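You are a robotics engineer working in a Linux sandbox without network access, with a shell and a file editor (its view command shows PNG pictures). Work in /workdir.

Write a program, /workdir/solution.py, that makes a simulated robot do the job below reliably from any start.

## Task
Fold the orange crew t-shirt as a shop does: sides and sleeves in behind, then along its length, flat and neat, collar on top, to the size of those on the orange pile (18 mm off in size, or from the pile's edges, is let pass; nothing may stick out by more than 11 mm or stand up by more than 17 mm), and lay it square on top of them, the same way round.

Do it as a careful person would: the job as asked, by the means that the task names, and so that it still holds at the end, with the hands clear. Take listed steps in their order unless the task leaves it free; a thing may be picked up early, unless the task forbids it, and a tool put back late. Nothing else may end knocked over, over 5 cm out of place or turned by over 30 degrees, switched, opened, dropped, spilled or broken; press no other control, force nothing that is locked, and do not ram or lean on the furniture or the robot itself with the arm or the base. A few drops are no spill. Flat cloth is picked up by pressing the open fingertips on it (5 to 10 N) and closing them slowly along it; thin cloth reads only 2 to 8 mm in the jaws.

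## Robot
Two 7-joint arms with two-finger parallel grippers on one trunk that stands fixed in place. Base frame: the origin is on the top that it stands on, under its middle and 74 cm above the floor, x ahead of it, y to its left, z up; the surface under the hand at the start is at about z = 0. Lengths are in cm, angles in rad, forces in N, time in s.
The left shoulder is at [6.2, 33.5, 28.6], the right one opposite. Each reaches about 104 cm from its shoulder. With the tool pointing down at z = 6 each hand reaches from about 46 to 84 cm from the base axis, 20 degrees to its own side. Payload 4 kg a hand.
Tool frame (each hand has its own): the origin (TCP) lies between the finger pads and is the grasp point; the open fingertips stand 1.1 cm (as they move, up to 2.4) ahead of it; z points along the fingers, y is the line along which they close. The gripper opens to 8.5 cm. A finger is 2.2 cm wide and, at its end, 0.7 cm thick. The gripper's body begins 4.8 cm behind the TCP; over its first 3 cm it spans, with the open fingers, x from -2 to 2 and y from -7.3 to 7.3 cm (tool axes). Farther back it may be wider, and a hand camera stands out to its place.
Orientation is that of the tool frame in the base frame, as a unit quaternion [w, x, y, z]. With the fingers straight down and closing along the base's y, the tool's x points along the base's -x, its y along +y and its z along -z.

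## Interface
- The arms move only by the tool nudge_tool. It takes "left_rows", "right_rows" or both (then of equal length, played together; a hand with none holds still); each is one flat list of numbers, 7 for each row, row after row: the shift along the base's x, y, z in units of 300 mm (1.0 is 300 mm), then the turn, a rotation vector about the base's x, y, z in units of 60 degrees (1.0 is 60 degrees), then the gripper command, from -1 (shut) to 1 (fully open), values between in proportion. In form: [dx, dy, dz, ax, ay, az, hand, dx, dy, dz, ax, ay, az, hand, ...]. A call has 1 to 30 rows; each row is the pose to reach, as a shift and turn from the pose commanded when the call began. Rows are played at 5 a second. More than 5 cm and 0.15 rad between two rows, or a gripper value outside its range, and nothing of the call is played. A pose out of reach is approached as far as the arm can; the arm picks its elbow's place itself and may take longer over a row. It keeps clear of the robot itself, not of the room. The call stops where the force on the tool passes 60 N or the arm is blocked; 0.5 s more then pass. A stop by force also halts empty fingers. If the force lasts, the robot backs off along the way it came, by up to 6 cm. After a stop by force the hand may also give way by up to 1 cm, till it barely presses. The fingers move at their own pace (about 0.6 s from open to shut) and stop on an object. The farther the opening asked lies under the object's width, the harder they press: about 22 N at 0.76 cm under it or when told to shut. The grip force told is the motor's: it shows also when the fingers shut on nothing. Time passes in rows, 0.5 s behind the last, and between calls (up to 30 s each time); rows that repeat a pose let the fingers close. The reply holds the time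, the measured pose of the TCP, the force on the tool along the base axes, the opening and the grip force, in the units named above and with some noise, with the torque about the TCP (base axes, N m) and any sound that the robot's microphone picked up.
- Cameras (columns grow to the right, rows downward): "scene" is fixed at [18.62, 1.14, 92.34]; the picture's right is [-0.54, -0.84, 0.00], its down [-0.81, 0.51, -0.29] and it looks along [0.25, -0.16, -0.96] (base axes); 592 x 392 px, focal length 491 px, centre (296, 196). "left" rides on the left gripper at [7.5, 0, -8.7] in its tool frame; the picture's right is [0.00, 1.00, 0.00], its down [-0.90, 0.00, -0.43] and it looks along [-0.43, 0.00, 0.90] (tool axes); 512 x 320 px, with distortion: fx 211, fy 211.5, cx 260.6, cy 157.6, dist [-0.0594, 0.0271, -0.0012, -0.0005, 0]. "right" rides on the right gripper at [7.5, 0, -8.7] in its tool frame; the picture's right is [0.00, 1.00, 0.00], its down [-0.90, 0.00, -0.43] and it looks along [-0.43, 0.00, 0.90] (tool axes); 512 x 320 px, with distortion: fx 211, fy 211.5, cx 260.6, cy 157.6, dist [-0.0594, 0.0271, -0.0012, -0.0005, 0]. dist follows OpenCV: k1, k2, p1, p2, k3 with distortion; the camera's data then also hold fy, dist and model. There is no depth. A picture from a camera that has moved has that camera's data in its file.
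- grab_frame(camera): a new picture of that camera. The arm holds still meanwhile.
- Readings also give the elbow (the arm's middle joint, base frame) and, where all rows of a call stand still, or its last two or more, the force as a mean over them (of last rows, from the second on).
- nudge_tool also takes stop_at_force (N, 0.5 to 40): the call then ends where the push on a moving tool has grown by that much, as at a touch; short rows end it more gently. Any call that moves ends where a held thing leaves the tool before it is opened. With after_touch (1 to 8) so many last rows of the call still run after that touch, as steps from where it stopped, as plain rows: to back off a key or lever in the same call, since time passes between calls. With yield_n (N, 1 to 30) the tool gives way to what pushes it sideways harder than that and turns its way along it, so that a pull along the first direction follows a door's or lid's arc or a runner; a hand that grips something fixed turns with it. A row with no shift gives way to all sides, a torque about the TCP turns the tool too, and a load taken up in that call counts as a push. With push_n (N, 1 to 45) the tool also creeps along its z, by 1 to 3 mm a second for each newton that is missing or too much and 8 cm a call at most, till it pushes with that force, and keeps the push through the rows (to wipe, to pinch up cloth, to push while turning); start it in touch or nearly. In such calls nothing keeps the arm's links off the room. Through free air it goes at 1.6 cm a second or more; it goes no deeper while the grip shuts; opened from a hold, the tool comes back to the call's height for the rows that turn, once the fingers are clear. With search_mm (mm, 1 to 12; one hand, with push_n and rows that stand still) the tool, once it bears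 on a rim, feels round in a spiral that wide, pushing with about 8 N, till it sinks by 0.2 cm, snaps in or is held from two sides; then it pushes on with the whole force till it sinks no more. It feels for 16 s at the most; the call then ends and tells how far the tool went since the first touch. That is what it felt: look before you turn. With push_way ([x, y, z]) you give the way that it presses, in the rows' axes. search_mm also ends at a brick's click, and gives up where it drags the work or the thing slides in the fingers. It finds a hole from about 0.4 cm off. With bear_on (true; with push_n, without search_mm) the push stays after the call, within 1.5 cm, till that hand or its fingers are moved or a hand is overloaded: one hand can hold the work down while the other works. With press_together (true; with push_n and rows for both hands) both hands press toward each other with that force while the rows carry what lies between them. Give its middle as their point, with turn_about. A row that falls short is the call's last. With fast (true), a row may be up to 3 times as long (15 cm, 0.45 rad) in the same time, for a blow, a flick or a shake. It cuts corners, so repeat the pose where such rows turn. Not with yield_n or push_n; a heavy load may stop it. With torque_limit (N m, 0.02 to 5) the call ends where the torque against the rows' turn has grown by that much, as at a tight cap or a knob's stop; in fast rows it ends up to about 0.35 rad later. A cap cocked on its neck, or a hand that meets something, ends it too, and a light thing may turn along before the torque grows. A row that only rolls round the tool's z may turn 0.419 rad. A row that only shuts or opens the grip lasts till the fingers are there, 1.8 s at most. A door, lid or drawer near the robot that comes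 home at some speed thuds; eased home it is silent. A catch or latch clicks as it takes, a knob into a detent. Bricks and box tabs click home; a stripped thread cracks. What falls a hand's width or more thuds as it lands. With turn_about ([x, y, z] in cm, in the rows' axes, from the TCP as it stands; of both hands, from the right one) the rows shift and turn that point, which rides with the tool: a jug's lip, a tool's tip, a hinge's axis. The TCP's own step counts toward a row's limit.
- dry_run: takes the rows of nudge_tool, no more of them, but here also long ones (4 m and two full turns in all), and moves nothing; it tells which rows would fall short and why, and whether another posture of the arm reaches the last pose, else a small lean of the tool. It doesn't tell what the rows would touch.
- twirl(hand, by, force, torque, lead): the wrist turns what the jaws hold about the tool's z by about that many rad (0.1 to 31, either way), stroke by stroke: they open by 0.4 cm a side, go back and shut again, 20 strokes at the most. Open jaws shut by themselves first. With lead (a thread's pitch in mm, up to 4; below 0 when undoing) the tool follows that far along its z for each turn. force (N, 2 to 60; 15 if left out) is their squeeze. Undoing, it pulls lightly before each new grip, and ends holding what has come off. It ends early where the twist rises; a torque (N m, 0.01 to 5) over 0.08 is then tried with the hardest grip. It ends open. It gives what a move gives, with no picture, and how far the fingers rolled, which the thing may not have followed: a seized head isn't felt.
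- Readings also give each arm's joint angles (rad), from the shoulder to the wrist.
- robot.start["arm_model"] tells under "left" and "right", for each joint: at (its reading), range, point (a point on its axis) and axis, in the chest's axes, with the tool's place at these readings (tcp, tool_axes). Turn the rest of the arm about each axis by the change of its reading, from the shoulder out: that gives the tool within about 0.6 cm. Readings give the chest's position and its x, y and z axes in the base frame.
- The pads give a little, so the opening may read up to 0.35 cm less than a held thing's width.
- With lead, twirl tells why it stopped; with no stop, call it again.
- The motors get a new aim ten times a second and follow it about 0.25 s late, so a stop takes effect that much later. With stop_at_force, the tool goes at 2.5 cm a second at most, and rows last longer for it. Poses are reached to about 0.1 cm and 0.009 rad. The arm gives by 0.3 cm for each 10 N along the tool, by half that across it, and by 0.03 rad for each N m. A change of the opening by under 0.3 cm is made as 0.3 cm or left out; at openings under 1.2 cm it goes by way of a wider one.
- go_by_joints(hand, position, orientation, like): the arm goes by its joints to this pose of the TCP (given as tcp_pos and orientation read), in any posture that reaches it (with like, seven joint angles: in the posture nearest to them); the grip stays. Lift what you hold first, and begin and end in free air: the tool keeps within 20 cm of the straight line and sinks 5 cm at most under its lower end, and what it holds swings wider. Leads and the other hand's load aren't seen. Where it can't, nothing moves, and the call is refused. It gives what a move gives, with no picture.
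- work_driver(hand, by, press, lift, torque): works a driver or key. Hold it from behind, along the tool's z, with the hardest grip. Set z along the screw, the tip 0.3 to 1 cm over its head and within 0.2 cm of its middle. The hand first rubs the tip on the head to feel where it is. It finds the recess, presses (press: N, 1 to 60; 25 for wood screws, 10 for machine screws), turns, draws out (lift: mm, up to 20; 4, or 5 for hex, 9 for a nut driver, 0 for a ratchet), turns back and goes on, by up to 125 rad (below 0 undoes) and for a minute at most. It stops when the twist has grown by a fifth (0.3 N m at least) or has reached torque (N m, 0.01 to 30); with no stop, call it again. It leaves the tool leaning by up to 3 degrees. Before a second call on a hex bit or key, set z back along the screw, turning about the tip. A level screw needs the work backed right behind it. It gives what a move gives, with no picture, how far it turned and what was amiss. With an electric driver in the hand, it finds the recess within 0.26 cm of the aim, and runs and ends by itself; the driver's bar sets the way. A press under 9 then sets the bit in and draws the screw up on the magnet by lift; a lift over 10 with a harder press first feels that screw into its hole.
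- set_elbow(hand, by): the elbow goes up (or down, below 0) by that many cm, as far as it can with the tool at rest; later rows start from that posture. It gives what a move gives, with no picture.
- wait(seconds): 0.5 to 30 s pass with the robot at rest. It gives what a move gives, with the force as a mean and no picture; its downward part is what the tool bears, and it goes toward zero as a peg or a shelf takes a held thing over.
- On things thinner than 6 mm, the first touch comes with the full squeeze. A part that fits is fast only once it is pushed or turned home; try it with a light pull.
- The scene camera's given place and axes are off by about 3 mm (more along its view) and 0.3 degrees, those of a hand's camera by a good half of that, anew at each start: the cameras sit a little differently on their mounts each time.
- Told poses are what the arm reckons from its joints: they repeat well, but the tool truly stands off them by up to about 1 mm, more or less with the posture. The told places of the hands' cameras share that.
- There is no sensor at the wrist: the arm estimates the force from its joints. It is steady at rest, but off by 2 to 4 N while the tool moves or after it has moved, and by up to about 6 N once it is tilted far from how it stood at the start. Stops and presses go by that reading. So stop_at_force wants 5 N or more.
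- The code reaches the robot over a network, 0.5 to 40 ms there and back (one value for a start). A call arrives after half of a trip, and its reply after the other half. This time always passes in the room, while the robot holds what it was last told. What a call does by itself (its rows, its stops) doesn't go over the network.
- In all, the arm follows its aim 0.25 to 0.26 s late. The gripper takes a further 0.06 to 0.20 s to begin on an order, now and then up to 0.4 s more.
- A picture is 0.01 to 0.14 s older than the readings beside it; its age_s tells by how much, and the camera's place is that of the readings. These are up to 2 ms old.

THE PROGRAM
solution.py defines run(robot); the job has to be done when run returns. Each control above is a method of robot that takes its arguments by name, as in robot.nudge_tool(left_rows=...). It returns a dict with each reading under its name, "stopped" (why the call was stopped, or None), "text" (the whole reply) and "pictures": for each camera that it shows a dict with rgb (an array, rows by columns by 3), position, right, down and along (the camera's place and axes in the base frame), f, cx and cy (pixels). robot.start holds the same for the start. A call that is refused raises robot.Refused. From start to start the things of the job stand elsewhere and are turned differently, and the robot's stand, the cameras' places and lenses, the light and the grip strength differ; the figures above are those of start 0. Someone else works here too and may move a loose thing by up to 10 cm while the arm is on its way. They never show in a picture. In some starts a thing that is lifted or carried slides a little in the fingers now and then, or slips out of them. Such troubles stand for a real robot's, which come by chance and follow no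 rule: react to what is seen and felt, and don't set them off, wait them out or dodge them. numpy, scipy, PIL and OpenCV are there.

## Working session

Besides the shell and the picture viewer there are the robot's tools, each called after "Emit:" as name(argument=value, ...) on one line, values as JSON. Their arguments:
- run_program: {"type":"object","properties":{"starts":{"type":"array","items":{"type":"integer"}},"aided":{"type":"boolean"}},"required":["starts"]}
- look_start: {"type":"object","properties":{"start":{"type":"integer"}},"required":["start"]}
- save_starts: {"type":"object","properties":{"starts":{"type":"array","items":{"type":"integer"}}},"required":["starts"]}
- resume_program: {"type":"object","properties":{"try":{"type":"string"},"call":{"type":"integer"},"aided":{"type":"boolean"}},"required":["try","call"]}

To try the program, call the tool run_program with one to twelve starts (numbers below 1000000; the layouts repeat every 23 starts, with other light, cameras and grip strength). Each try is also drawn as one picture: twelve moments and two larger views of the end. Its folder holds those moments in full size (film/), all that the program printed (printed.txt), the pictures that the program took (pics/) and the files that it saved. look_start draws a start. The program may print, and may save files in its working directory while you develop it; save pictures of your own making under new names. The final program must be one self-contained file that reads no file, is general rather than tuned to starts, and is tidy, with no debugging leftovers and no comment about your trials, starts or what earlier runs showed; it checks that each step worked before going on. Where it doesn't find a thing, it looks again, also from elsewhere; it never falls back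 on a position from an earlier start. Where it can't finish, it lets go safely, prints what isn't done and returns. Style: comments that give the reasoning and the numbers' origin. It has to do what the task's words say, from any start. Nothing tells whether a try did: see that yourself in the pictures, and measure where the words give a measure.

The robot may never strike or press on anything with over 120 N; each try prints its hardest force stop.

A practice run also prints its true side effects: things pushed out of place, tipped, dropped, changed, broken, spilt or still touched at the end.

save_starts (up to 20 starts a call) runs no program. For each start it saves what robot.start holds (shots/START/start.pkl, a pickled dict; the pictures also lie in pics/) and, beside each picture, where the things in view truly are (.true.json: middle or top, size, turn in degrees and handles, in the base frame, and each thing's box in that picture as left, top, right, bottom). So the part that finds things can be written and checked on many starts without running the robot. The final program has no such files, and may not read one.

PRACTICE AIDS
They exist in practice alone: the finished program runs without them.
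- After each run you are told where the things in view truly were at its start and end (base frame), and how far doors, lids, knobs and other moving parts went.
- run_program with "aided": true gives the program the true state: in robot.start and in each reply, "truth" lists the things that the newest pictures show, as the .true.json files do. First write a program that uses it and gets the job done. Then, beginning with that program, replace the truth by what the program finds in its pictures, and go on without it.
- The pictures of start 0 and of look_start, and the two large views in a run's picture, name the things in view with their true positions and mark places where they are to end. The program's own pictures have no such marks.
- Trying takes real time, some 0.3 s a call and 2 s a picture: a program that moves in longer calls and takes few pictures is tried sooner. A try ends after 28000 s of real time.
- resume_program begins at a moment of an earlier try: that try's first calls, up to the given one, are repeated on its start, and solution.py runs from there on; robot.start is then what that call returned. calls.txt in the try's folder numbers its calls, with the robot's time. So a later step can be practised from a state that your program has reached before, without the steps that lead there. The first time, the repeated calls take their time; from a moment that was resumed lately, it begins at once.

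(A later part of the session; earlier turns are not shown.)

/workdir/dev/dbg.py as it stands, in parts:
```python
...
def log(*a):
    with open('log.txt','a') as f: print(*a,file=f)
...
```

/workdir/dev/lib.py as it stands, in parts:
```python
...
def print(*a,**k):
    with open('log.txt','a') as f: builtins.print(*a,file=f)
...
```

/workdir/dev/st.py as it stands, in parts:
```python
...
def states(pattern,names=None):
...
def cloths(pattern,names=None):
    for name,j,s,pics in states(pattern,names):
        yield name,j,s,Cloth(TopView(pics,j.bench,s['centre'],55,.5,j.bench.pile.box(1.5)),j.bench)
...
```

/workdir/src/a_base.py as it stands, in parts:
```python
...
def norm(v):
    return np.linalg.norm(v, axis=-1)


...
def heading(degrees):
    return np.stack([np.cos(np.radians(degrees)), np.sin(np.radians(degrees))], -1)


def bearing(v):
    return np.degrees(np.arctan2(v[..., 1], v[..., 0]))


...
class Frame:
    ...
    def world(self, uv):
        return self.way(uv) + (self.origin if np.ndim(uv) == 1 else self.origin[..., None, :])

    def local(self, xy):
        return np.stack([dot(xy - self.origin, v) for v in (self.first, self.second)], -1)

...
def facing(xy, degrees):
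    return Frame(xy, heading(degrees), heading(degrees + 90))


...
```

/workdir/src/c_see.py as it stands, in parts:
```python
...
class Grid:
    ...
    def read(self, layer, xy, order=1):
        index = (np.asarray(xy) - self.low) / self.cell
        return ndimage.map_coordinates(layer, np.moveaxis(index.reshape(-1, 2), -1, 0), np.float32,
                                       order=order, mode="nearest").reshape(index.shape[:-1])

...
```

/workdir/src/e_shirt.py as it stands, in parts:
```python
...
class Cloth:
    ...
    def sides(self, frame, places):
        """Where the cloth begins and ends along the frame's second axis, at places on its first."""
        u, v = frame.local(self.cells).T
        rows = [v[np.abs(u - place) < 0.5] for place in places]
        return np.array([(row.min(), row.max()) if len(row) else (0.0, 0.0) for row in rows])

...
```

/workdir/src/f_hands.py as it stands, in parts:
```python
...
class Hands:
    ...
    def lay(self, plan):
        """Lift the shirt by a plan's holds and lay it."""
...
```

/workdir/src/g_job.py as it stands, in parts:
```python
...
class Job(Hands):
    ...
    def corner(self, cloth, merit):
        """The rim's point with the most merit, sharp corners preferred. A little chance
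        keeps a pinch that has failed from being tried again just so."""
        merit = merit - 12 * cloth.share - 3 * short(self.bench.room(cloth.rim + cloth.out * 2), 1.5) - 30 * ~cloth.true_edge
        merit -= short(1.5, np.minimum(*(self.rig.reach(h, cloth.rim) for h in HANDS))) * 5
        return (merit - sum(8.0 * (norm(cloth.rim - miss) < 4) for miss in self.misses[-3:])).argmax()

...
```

View /workdir/dev/v.png

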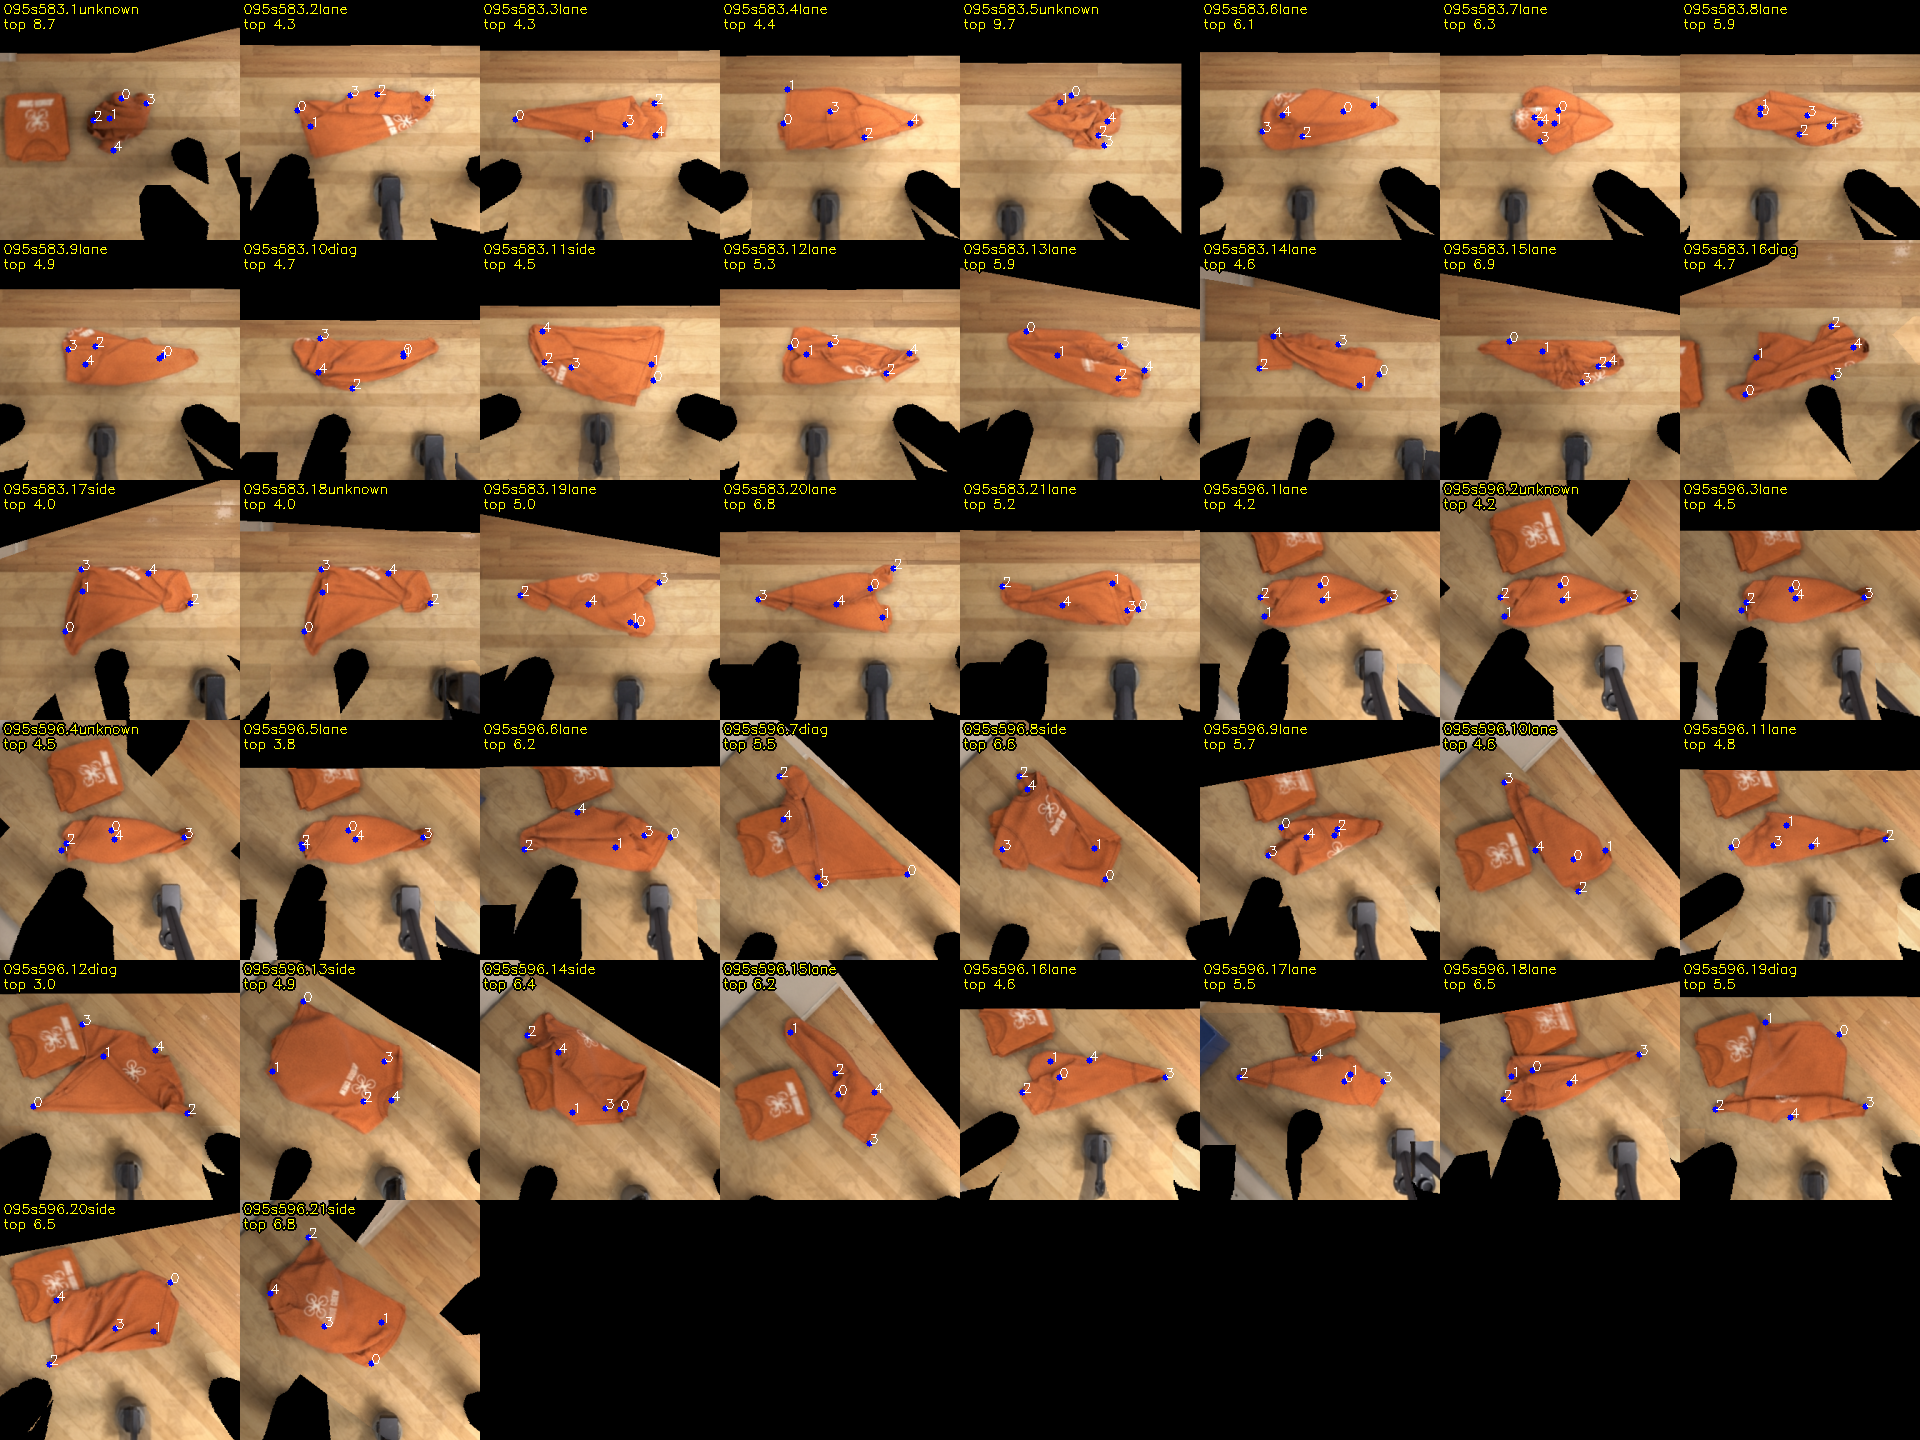

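```bash
cd /workdir/dev; export OMP_NUM_THREADS=1; cat > t51.py <<'E'
from st import *
rows=[]; cache={}
for name,j,s,c in cloths(sys.argv[1],['lane']):
    d=glob.glob(f"/workdir/runs/{name[:3]}_start{name[4:].split('.')[0]}")[0]
    if d not in cache: cache[d]=open(d+'/log.txt').read().split('\n'),pickle.load(open(d+'/states.pkl','rb'))
    L,S=cache[d]; k=int(re.match(r'\d+',name.split('.')[1])[0]); I=[n for n,l in enumerate(L) if l.startswith('SEE')]
    if len(I)<=k or not s['truth']: continue
    seg=L[I[k-1]:I[k]]; lay=[l for l in seg if l.startswith('NOTE lay')]
    if not lay: continue
    v=[float(x) for x in re.findall(r'-?\d+\.?\d*',lay[-1])]; o=np.array(v[:2]); way=-heading(v[3])
    op=[float(x) for l in seg if 'nudge' in l for x in re.findall(r' o([\d.]+)',l) if float(x)<2.5]
    f=facing(o,bearing(way)); T=np.array(s['truth']['own_corners']+[s['truth']['neck']])[:,:2]; u=f.local(c.cells)[:,0]; u0=u.min()
    near=c.rim[f.local(c.rim)[:,0].argmin()]; far=j.corner(c,norm(c.rim-f.world((-2,0))))
    sd=c.sides(f,u0+np.array([4,8,12,16,22.])); w=sd[:,1]-sd[:,0]
    dn,df=norm(T-near),norm(T-c.rim[far])
    rows.append(dict(name=name,op=op,w=w,near=(dn.argmin(),dn.min()),far=(df.argmin(),df.min()),T=f.local(T)-[u0,0],length=norm(c.rim[far]-near),area=c.area,share=c.share[far],next=[(x['name'],x['truth']['lies_open']) for x in S[k+1:k+5]],draw=v[4]))
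pickle.dump(rows,open('lanes.pkl','wb')); print(len(rows))
E
time python3 t51.py '088*,09[0-5]*' 2>&1 | tail -3; cat > t52.py <<'E'
import pickle,numpy as np
R=pickle.load(open('lanes.pkl','rb'))
N='h0 h1 s2 s3 nk'.split()
for r in sorted(R,key=lambda r:(r['near'][1]>4.5,r['near'][0]//2,r['length'])):
    print(r['name'][:11].ljust(11),N[r['near'][0]],f"{r['near'][1]:4.1f}",N[r['far'][0]],f"{r['far'][1]:4.1f} L{r['length']:.0f} A{r['area']:.0f} sh{r['share']:.2f}",'o',r['op'][1] if len(r['op'])>1 else None,r['w'].round().astype(int),' '.join(f'{a[:4]}{b*100:.0f}' if a[:4]!='lane' else 'l' for a,b in r['next']))
E
python3 t52.py
```

```text
175
088s560.8la h0  1.0 nk  3.1 L48 A619 sh0.43 o 0.27 [ 4  6  9 12 15] l l l l
088s559.18l h1  1.1 nk  4.9 L48 A616 sh0.42 o 0.33 [ 6  8 12 15 15] 
088s560.10l h0  2.2 nk  1.7 L48 A577 sh0.39 o 0.37 [ 7  9  9 10 10] l l diag52 l
095s581.2la h1  1.6 nk  0.0 L48 A609 sh0.32 o 0.4 [ 4  6  9 11 14] l l l l
088s573.10l h1  0.3 nk  4.3 L50 A520 sh0.31 o 0.27 [ 5  5  6  9 12] unkn31 l l diag54
088s560.12l h0  4.1 nk  6.8 L50 A614 sh0.31 o 0.37 [ 6  9 11 12 14] diag52 l l
095s578.4la h1  3.8 nk  5.0 L50 A613 sh0.38 o 0.37 [ 5  7  9 11 13] l l diag63 side54
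095s576.11l h0  2.3 s2  1.1 L50 A692 sh0.32 o 0.27 [ 7  9 11 12 16] l diag64 side65 stri53
088s573.12l h1  0.6 s3  8.8 L51 A553 sh0.34 o 0.27 [ 6  6  6  8 10] l diag54 unkn54
095s589.11l h1  1.4 s3 13.2 L51 A705 sh0.34 o 0.35 [ 5  6  9 12 16] l l diag63 l
095s593.3la h0  1.4 nk  4.6 L51 A571 sh0.32 o 0.32 [ 4  6  8 10 12] pack33 badp33 l diag47
095s579.29l h1  1.3 s3  0.2 L52 A583 sh0.35 o 0.27 [ 7  7  8 13 17] diag44
088s552.12l h0  2.6 s2  1.3 L52 A561 sh0.34 o 0.32 [ 5  7  9 10 13] diag65 side73 stri51 tuck27
095s593.17l h1  0.9 s3  0.8 L52 A803 sh0.34 o 0.43 [ 7 11 14 17 21] diag61 side63 stri53 stri56
088s552.10l h0  2.1 s2  5.2 L52 A620 sh0.36 o 0.32 [ 6  7 10 12 15] l l diag65 side73
095s593.6la h0  0.7 s2  8.8 L52 A583 sh0.32 o 0.29 [ 6  7  8  9 11] diag47 side60 side73 stri51
088s559.2la h1  0.3 s3  0.9 L52 A708 sh0.35 o 0.33 [ 6  8 10 12 14] l unkn78 l diag55
095s583.3la h0  0.1 nk  3.1 L52 A570 sh0.37 o 0.31 [ 6  7  8 10 12] l unkn23 l l
095s578.2la h1  0.7 s3  0.6 L53 A751 sh0.37 o 0.31 [ 7  8 10 12 15] l l l l
088s559.15l h0  1.4 s2  0.5 L53 A633 sh0.37 o 0.25 [ 4  5  8 11 15] l l l
095s590.14l h0  1.3 s2  6.3 L53 A698 sh0.40 o 0.26 [ 6  8 11 14 17] l diag55 side58 stri50
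088s574.2la h1  0.8 s3  1.1 L53 A766 sh0.29 o 0.34 [ 6  8 10 12 16] l diag61 side69 stri51
088s563.2la h1  1.0 s3  1.7 L53 A752 sh0.32 o 0.3 [ 6  8  9 11 14] l l diag64 side59
095s590.2la h1  0.9 s3  0.4 L53 A744 sh0.31 o 0.4 [ 9 12 16 16 16] l diag57 side60 stri53
088s570.13l h0  4.3 s2  6.7 L53 A696 sh0.39 o 0.28 [ 6  9 11 13 15] diag57 side66
095s579.4la h1  1.1 s3  3.0 L53 A736 sh0.45 o 0.32 [ 6  7  9 12 14] diag64 side65 stri49 stri50
095s588.2la h1  0.3 s3  1.1 L53 A736 sh0.27 o 0.32 [ 6  7  9 11 15] diag70 stri48 stri48 tuck26
088s567.15l h0  1.6 s2  5.4 L54 A576 sh0.35 o 0.45 [ 7  7  9 12 12] 
088s573.4la h0  2.1 s2  0.2 L54 A622 sh0.34 o 0.27 [ 5  7  7  8 11] diag63 side65 side67 side55
095s578.26l h0  0.6 s2  4.2 L54 A635 sh0.36 o 0.28 [ 6  7  8 12 11] diag53
088s556.3la h0  2.1 s2  0.7 L54 A634 sh0.35 o 0.23 [ 5  7 10  9 14] diag52 side38 side43 l
088s573.2la h0  0.8 nk 12.0 L54 A593 sh0.41 o 0.27 [ 4  6  7  8 11] diag52 l diag63 side65
088s567.12l h0  1.4 s2  0.5 L54 A544 sh0.35 o 0.35 [ 6  8 10 11 13] diag63 side59 l
088s567.9la h0  1.7 s2  0.6 L54 A706 sh0.34 o 0.45 [ 6 10 14 15 16] diag65 side62 l diag63
088s568.2la h1  0.9 s3  0.6 L54 A834 sh0.25 o 0.32 [ 5  7  9 12 14] diag69 side68 stri51 tuck26
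095s595.2la h1  0.3 s3  0.7 L54 A933 sh0.32 o 0.35 [ 7  9 11 13 17] diag71 side67 stri53 stri52
088s564.12l h1  1.3 s3  0.6 L54 A831 sh0.34 o 0.4 [ 6  9 12 14 18] l l diag67 side78
088s560.2la h1  0.4 s3  0.5 L54 A650 sh0.24 o 0.37 [ 8 10 12 13 14] diag55 side49 side53 side47
088s557.2la h1  0.9 s3  0.6 L54 A987 sh0.32 o 0.35 [ 5  8 11 14 19] diag68 side79 stri50 tuck25
088s567.5la h1  0.7 s3  0.3 L55 A610 sh0.33 o 0.35 [ 5  7  9 10 12] diag69 side70 side69 l
088s564.2la h1  0.4 s3  0.9 L55 A1010 sh0.32 o 0.31 [ 6  9 12 15 20] unkn59 side74 stri53 reop67
095s589.16l h0  1.1 s2  1.0 L55 A854 sh0.37 o 0.29 [ 5  7 10 12 16] diag64 side81 stri51 reop73
095s589.2la h1  1.1 s3  0.5 L55 A948 sh0.32 o 0.35 [ 6  7 10 14 20] diag72 side76 stri54 stri55
088s567.2la h1  0.7 s3  0.5 L55 A805 sh0.33 o 0.35 [ 8 12 16 17 17] diag61 side62 l diag69
088s556.7la h0  1.2 s2  0.6 L57 A698 sh0.35 o 0.4 [ 4  7  9 10 12] diag55 side54 stri49 stri49
088s564.11l s3  4.1 h1  0.5 L42 A607 sh0.35 o 0.53 [16 17 16 15 16] l l l diag67
095s590.24l s3  3.3 h0  6.9 L45 A784 sh0.33 o 0.33 [11 12 15 17 19] 
095s596.3la s3  3.0 h1  0.7 L46 A541 sh0.41 o 0.55 [ 6  8  9 12 14] unkn31 l l diag54
095s596.5la s3  3.3 s2  1.5 L46 A560 sh0.41 o 0.51 [ 6  7 10 12 15] l diag54 side59 l
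095s579.1la s3  2.7 h1  2.6 L47 A542 sh0.33 o 0.41 [ 5  7  9 12 14] unkn31 l l diag64
095s583.20l s3  0.1 s2  4.2 L47 A621 sh0.39 o 0.31 [ 5  8  8 10 14] l
095s579.20l s2  2.0 s3  1.6 L47 A566 sh0.44 o 0.43 [ 9 12 13 14 14] pack32 badp32 l pack36
095s576.2la s2  3.7 h0  3.4 L47 A622 sh0.36 o 0.49 [ 8 10 13 14 14] l l l l
095s596.10l s3  0.7 s2  1.1 L47 A631 sh0.31 o 0.32 [ 7 10  6  9 13] l diag60 side75 side53
095s579.23l s2  1.9 s3  0.6 L47 A643 sh0.34 o 0.35 [10 12 14 16 17] pack36 badp36 l l
088s564.1la s3  2.3 h1  0.7 L47 A650 sh0.37 o 0.4 [ 7 12 15 16 16] l unkn59 side74 stri53
088s560.1la s3  3.4 h1  0.3 L47 A673 sh0.37 o 0.51 [ 8 12 15 16 17] l diag55 side49 side53
095s596.1la s3  2.8 s2  0.6 L48 A596 sh0.34 o 0.4 [ 6  8 10 12 15] unkn34 l unkn31 l
095s579.26l s3  0.6 s2  3.2 L48 A651 sh0.34 o 0.27 [ 9 12 14 14 16] l l l diag44
088s559.16l s2  1.7 s3  2.6 L48 A590 sh0.43 o 0.28 [ 4  6  9 11 13] l l
088s574.1la s3  3.6 h1  0.6 L48 A654 sh0.35 o 0.57 [ 7 11 14 15 16] l l diag61 side69
095s590.1la s3  3.2 h1  0.8 L48 A581 sh0.43 o 0.4 [ 6  8 10 12 12] l l diag57 side60
088s557.1la s3  3.6 h1  0.5 L48 A654 sh0.34 o 0.58 [ 7 10 13 14 16] l diag68 side79 stri50
088s568.1la s3  3.0 h1  0.4 L48 A648 sh0.35 o 0.58 [ 7 11 14 15 16] l diag69 side68 stri51
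088s559.1la s3  3.1 h1  0.7 L48 A669 sh0.37 o 0.4 [ 7 11 14 15 16] l l unkn78 l
095s579.15l s3  2.4 s2  3.7 L48 A579 sh0.44 o 0.27 [ 7  9  9 11 13] pack34 badp34 side49 unkn19
095s588.1la s3  2.8 h1  0.5 L49 A641 sh0.38 o 0.45 [ 7 10 13 14 15] l diag70 stri48 stri48
088s559.17l s3  3.9 h1  0.9 L49 A652 sh0.34 o 0.4 [ 7 11 13 14 15] l
095s595.1la s3  2.8 h1  0.3 L49 A690 sh0.34 o 0.41 [ 6 10 13 14 15] l diag71 side67 stri53
095s581.1la s3  2.3 h1  0.3 L49 A618 sh0.33 o 0.44 [ 5  9 13 14 15] l l l l
095s583.19l s2  0.1 s3  0.9 L49 A696 sh0.32 o 0.28 [ 8 10 10 11 15] l l
095s578.15l s3  1.2 s2  1.1 L49 A581 sh0.35 o 0.28 [ 6  8  8 11 15] l diag66 side62 stri52
095s589.1la s3  2.7 h1  0.3 L49 A679 sh0.36 o 0.41 [ 6 10 14 16 16] l diag72 side76 stri54
088s563.1la s3  3.2 h1  0.4 L49 A655 sh0.35 o 0.42 [ 7 10 13 15 15] l l l diag64
095s578.1la s3  3.1 h1  0.0 L49 A654 sh0.36 o 0.37 [ 7 10 13 14 15] l l l l
095s583.21l s2  2.3 h0  0.9 L49 A640 sh0.38 o 0.39 [ 9  9  8 10 13] 
088s567.1la s3  3.5 h1  0.2 L49 A614 sh0.41 o 0.51 [ 6  8 10 11 13] l diag61 side62 l
088s570.3la s3  1.4 s2  1.5 L49 A538 sh0.35 o 0.31 [ 7  8  8  9 10] l diag66 side66 side68
095s579.3la s3  1.3 h1  0.2 L49 A646 sh0.33 o 0.59 [ 6  8 11 13 15] l diag64 side65 stri49
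095s595.21l s2  1.9 s3  1.5 L50 A725 sh0.33 o 0.32 [ 6  8 12 16 20] l l
095s595.22l s3  2.3 h1  1.0 L50 A728 sh0.38 o 0.41 [ 6  9 12 15 18] l
088s564.13l s3  0.6 s2  0.5 L50 A648 sh0.36 o 0.31 [ 5  6  7 11 14] l diag67 side78 stri49
088s556.2la s2  0.4 h0  2.4 L50 A661 sh0.42 o 0.32 [ 7 10  8 11 14] l diag52 side38 side43
095s581.15l s3  0.4 h1  3.8 L50 A668 sh0.33 o 0.29 [ 5  7  9 12 15] diag70 side71 stri56 reop70
095s578.3la s3  1.1 h1  1.6 L50 A622 sh0.30 o 0.31 [ 6  9  8 11 15] l l l diag63
095s596.18l s3  1.1 s2  0.6 L51 A574 sh0.36 o 0.29 [ 4  6  7  9 13] diag67 side59 side65
088s570.2la s2  2.3 s3  1.9 L51 A613 sh0.32 o 0.4 [ 8  9 10 13 15] l l diag66 side66
088s563.3la s3  1.5 s2  0.4 L51 A745 sh0.33 o 0.34 [ 5  7 10 12 15] l diag64 side59 stri51
088s564.14l s2  0.7 h0  3.5 L51 A668 sh0.44 o 0.43 [ 4  6  9 11 14] diag67 side78 stri49
095s596.16l s3  0.5 s2  0.9 L51 A665 sh0.35 o 0.32 [ 5  6  8 11 14] l l diag67 side59
088s556.18l s2  0.3 h0  0.9 L51 A674 sh0.33 o 0.27 [ 4  7  9 13 16] 
095s596.17l s2  0.5 s3  1.4 L52 A579 sh0.37 o 0.32 [ 6  8  8 10 11] l diag67 side59 side65
088s559.3la s3  0.3 s2  0.9 L52 A519 sh0.26 o 0.28 [ 4  6  6  8 10] unkn78 l diag55 side68
095s579.14l s2  1.6 s3  1.5 L52 A499 sh0.32 o 0.32 [ 5  5  8 10 13] l pack34 badp34 side49
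095s596.6la s2  3.9 h0  0.7 L52 A768 sh0.33 o 0.32 [ 9 10 12 14 17] diag54 side59 l l
095s578.6la s2  1.0 s3  2.0 L52 A679 sh0.29 o 0.28 [ 7 11 11 15 20] diag63 side54 side64 stri52
095s589.15l s2  2.1 h0  1.0 L53 A729 sh0.29 o 0.29 [ 8  9 10 12 13] l diag64 side81 stri51
088s563.4la s2  0.6 h0  7.4 L53 A697 sh0.42 o 0.23 [ 6  9  9 13 16] diag64 side59 stri51 stri51
095s590.3la s3  0.9 h1  0.5 L53 A594 sh0.32 o 0.36 [ 6  9  9 11 12] diag57 side60 stri53 stri52
088s552.2la s2  1.3 h0  0.6 L53 A672 sh0.34 o 0.32 [ 6  9 12 13 16] diag68 side65 stri52 tuck28
095s595.11l s2  0.9 h0  0.9 L53 A612 sh0.33 o 0.32 [ 5  6  8  9 12] diag62 side64 stri49 reop74
095s593.2la s2  1.3 h0  1.0 L53 A644 sh0.32 o 0.43 [ 6  8  9 10 13] l pack33 badp33 l
095s576.21l s3  0.9 h1  1.0 L53 A765 sh0.32 o 0.3 [ 7  9 12 14 17] diag66 side54
095s576.12l s2  1.3 h0  1.0 L54 A785 sh0.35 o 0.42 [ 7 11 15 19 19] diag64 side65 stri53 stri53
088s559.5la s3  0.4 h1  0.8 L54 A773 sh0.34 o 0.4 [ 5  7 10 12 16] diag55 side68 side75 stri51
088s574.3la s3  1.5 h1  0.2 L54 A709 sh0.34 o 0.34 [ 6  8  9 13 15] diag61 side69 stri51 reop85
088s570.4la s2  2.5 h0  0.6 L54 A632 sh0.30 o 0.31 [ 6  9  9 13 13] diag66 side66 side68 side78
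095s578.16l s2  1.4 h0  0.2 L54 A640 sh0.34 o 0.31 [ 5  8  7  9 13] diag66 side62 stri52 tuck28
095s596.11l s2  1.4 h0  0.5 L55 A604 sh0.32 o 0.32 [ 5  6  7  8 12] diag60 side75 side53 l
088s560.15l s2  0.9 h0  0.4 L55 A628 sh0.30 o 0.27 [ 5  6  8 10 12] 
088s573.1la nk  2.2 h0  0.7 L42 A522 sh0.25 o 0.48 [ 9 12 13 15 15] l diag52 l diag63
095s576.7la nk  2.3 h0  6.4 L46 A679 sh0.34 o 0.57 [ 9 14 16 17 17] diag55 l l l
088s560.11l nk  2.2 h0  3.5 L46 A629 sh0.34 o 0.37 [ 9 12 14 14 14] l diag52 l l
095s583.12l nk  4.1 h0 11.1 L47 A626 sh0.39 o 0.59 [ 6  9 12 11 13] l l l diag40
095s583.2la nk  2.3 h0  1.6 L47 A726 sh0.32 o 0.45 [ 8 12 14 17 18] l l unkn23 l
095s581.12l nk  3.7 h0  7.0 L48 A683 sh0.40 o 0.4 [10 12 14 16 18] l l l diag70
088s560.9la nk  4.0 h0  2.9 L49 A729 sh0.34 o 0.37 [11 13 15 15 16] l l l diag52
095s581.14l nk  2.9 h0  4.6 L49 A632 sh0.31 o 0.44 [ 7 10 12 14 17] l diag70 side71 stri56
095s581.3la nk  1.6 h1 11.6 L49 A744 sh0.37 o 0.29 [ 9 13 15 16 18] l l l diag41
095s583.4la nk  4.1 h0  2.1 L50 A768 sh0.39 o 0.28 [ 6  8 11 14 17] unkn23 l l l
095s593.15l h1  5.2 s3 16.7 L27 A277 sh0.36 o 0.67 [ 9 11 17 17  9] l l diag61 side63
095s595.23l h0  9.0 h1  0.7 L30 A340 sh0.28 o 0.24 [ 9 13 16 17 13] 
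095s581.5la h1 17.4 s3 10.6 L33 A619 sh0.37 o 0.32 [ 9 14 20 24 24] l diag41 side53 side56
095s583.7la h0 19.7 s2  6.4 L34 A502 sh0.40 o 0.28 [ 8 12 16 20 22] l l diag35 side55
088s556.17l h0 16.7 s2  0.5 L38 A529 sh0.36 o 0.36 [12 17 20 20 16] l
095s578.5la h0 11.1 s2  0.4 L44 A601 sh0.35 o 0.28 [10 12 14 15 17] l diag63 side54 side64
095s576.6la h1  5.7 nk  2.2 L45 A529 sh0.39 o 0.42 [ 7  8 10 13 15] l diag55 l l
095s576.3la h0  7.2 s2  6.7 L47 A606 sh0.28 o 0.46 [ 8 11 12 13 18] l l l l
095s590.23l h1  7.9 s3  4.8 L47 A656 sh0.46 o 0.33 [ 7  9 11 13 15] l
095s581.4la h0 12.6 s3  5.1 L47 A725 sh0.39 o 0.32 [ 7  9 12 13 16] l l diag41 side53
095s583.9la h0 12.3 s3  2.5 L47 A665 sh0.42 o 0.28 [ 6  9 11 12 15] diag35 side55 l l
095s583.6la h1  9.9 s3  0.8 L48 A717 sh0.44 o 0.31 [ 6 10 12 14 17] l l l diag35
088s560.14l h0  5.9 s2  0.8 L49 A531 sh0.31 o 0.27 [ 6  7  9 10 12] l
095s576.9la h0  4.9 nk  3.8 L49 A668 sh0.42 o 0.34 [ 8  9 11 13 16] l l l diag64
095s581.11l h1 10.6 nk  1.7 L49 A569 sh0.41 o 0.32 [ 4  7  9 11 13] l l l l
095s581.6la h0 12.3 s3  6.2 L49 A864 sh0.39 o 0.32 [ 6 10 14 17 21] diag41 side53 side56 side54
095s595.20l h0  7.7 s2  2.1 L49 A635 sh0.31 o 0.27 [10 11 12 12 14] l l l
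095s581.13l h0 13.1 nk  2.9 L50 A708 sh0.43 o 0.36 [ 6 10 12 14 16] l l diag70 side71
095s589.13l h1  6.7 s3  1.0 L51 A703 sh0.34 o 0.32 [ 8 10 12 14 17] diag63 l l diag64
095s583.15l h0 10.9 nk  5.2 L51 A573 sh0.37 o 0.28 [ 5  7  9 10 13] diag40 side49 unkn49 l
095s583.13l h0  6.9 nk  2.5 L51 A713 sh0.26 o 0.39 [ 9 12 14 15 17] l l diag40 side49
095s596.15l h1  4.5 s3  0.4 L51 A642 sh0.34 o 0.32 [ 9 11 12 12 13] l l l diag67
095s593.23l h0  5.7 nk  0.7 L52 A723 sh0.33 o 0.29 [ 6  8 12 15 19] 
088s552.19l s3 18.6 s2  0.7 L30 A467 sh0.37 o 0.61 [ 9 15 18 21 21] 
088s559.14l s2 20.2 h0  0.8 L33 A487 sh0.22 o 0.35 [ 9 14 18 21 22] l l l l
088s570.11l s3 18.3 s2  5.4 L33 A454 sh0.28 o 0.71 [ 9 11 13 18 18] l l diag57 side66
095s590.13l s2 18.6 h0  0.2 L33 A447 sh0.35 o 0.43 [ 7 11 15 17 22] l l diag55 side58
095s578.25l s2 18.0 h0  0.2 L34 A488 sh0.34 o 0.47 [ 6 10 16 21 23] l diag53
095s589.10l s3 20.3 h1  0.5 L34 A520 sh0.32 o 0.64 [10 15 20 23 24] l l l diag63
095s579.28l s3 17.5 h1  0.9 L35 A384 sh0.32 o 0.51 [11 16 15 12 13] l diag44
095s593.16l s3 19.4 h1  0.5 L35 A557 sh0.36 o 0.61 [11 16 21 25 24] l diag61 side63 stri53
095s578.14l s2 16.7 s3  0.4 L35 A536 sh0.34 o 0.59 [ 9 13 17 20 21] l l diag66 side62
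095s579.13l s3 18.9 s2  0.3 L36 A494 sh0.34 o 0.73 [ 9 13 16 20 20] l l pack34 badp34
095s595.10l s3 19.7 s2  0.5 L36 A499 sh0.26 o 0.59 [ 9 14 18 21 21] l diag62 side64 stri49
095s576.20l s2 20.0 s3  0.9 L36 A524 sh0.34 o 0.61 [10 15 20 24 20] l diag66 side54
095s596.9la s2 16.3 s3  1.1 L42 A502 sh0.30 o 0.36 [ 6  8 11 13 16] l l diag60 side75
095s589.12l s3 13.4 h1  3.1 L43 A736 sh0.38 o 0.35 [12 16 13 17 19] l diag63 l l
095s576.1la s3  7.3 s2  1.5 L44 A516 sh0.32 o 0.42 [ 6  8 10 13 17] l l l l
095s593.1la s3  6.7 s2  1.0 L45 A535 sh0.30 o 0.43 [ 7  8  8 11 14] l l pack33 badp33
095s576.4la s2  5.7 h0  2.4 L45 A670 sh0.34 o 0.46 [ 7 11 14 14 18] l l l diag55
095s595.19l s2  4.9 h0  3.7 L45 A606 sh0.35 o 0.43 [ 6  7 10 14 20] l l l l
088s552.1la s3  5.2 s2  1.0 L47 A597 sh0.31 o 0.4 [ 7  8 11 14 16] l diag68 side65 stri52
088s570.1la s3  6.7 s2  2.0 L47 A569 sh0.38 o 0.56 [ 7  8  8 11 14] l l l diag66
095s579.27l s2  5.7 h0  0.8 L48 A638 sh0.19 o 0.32 [ 8  7  9 12 17] l l diag44
088s556.1la s3  5.8 s2  0.8 L48 A556 sh0.33 o 0.4 [ 7  8  8  9 13] l l diag52 side38
088s570.12l s2  7.3 h0  2.9 L52 A602 sh0.36 o 0.31 [ 9 10  9 11 13] l diag57 side66
088s573.13l s3  7.6 h1  0.8 L53 A793 sh0.31 o 0.27 [ 7  9 11 14 19] diag54 unkn54
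095s590.15l s2  4.5 h0  1.6 L53 A722 sh0.36 o 0.33 [10 11 15 16 17] diag55 side58 stri50 reop70
088s556.16l nk  4.6 h0 13.9 L23 A310 sh0.40 o 0.71 [16 19 19 17  0] l l
088s552.9la nk 14.0 h0  1.3 L33 A382 sh0.35 o 0.63 [ 8 11 12 15 14] l l l diag65
095s583.14l nk  5.6 h0  4.4 L44 A546 sh0.35 o 0.36 [14 13 12 11 12] l diag40 side49 unkn49
095s583.8la nk 11.6 h0  9.0 L45 A528 sh0.36 o 0.36 [ 8 11 13 15 16] l diag35 side55 l
095s576.10l nk  5.1 h0  3.1 L47 A800 sh0.39 o 0.42 [ 9 14 16 18 21] l l diag64 side65
095s576.5la nk  9.6 h1  5.1 L47 A581 sh0.31 o 0.3 [ 6  9 13 14 17] l l diag55 l
088s552.11l nk  9.7 h0  2.9 L50 A682 sh0.28 o 0.4 [ 9 12 14 15 17] l diag65 side73 stri51
real	0m27.962s
user	0m27.833s
sys	0m1.093s
```

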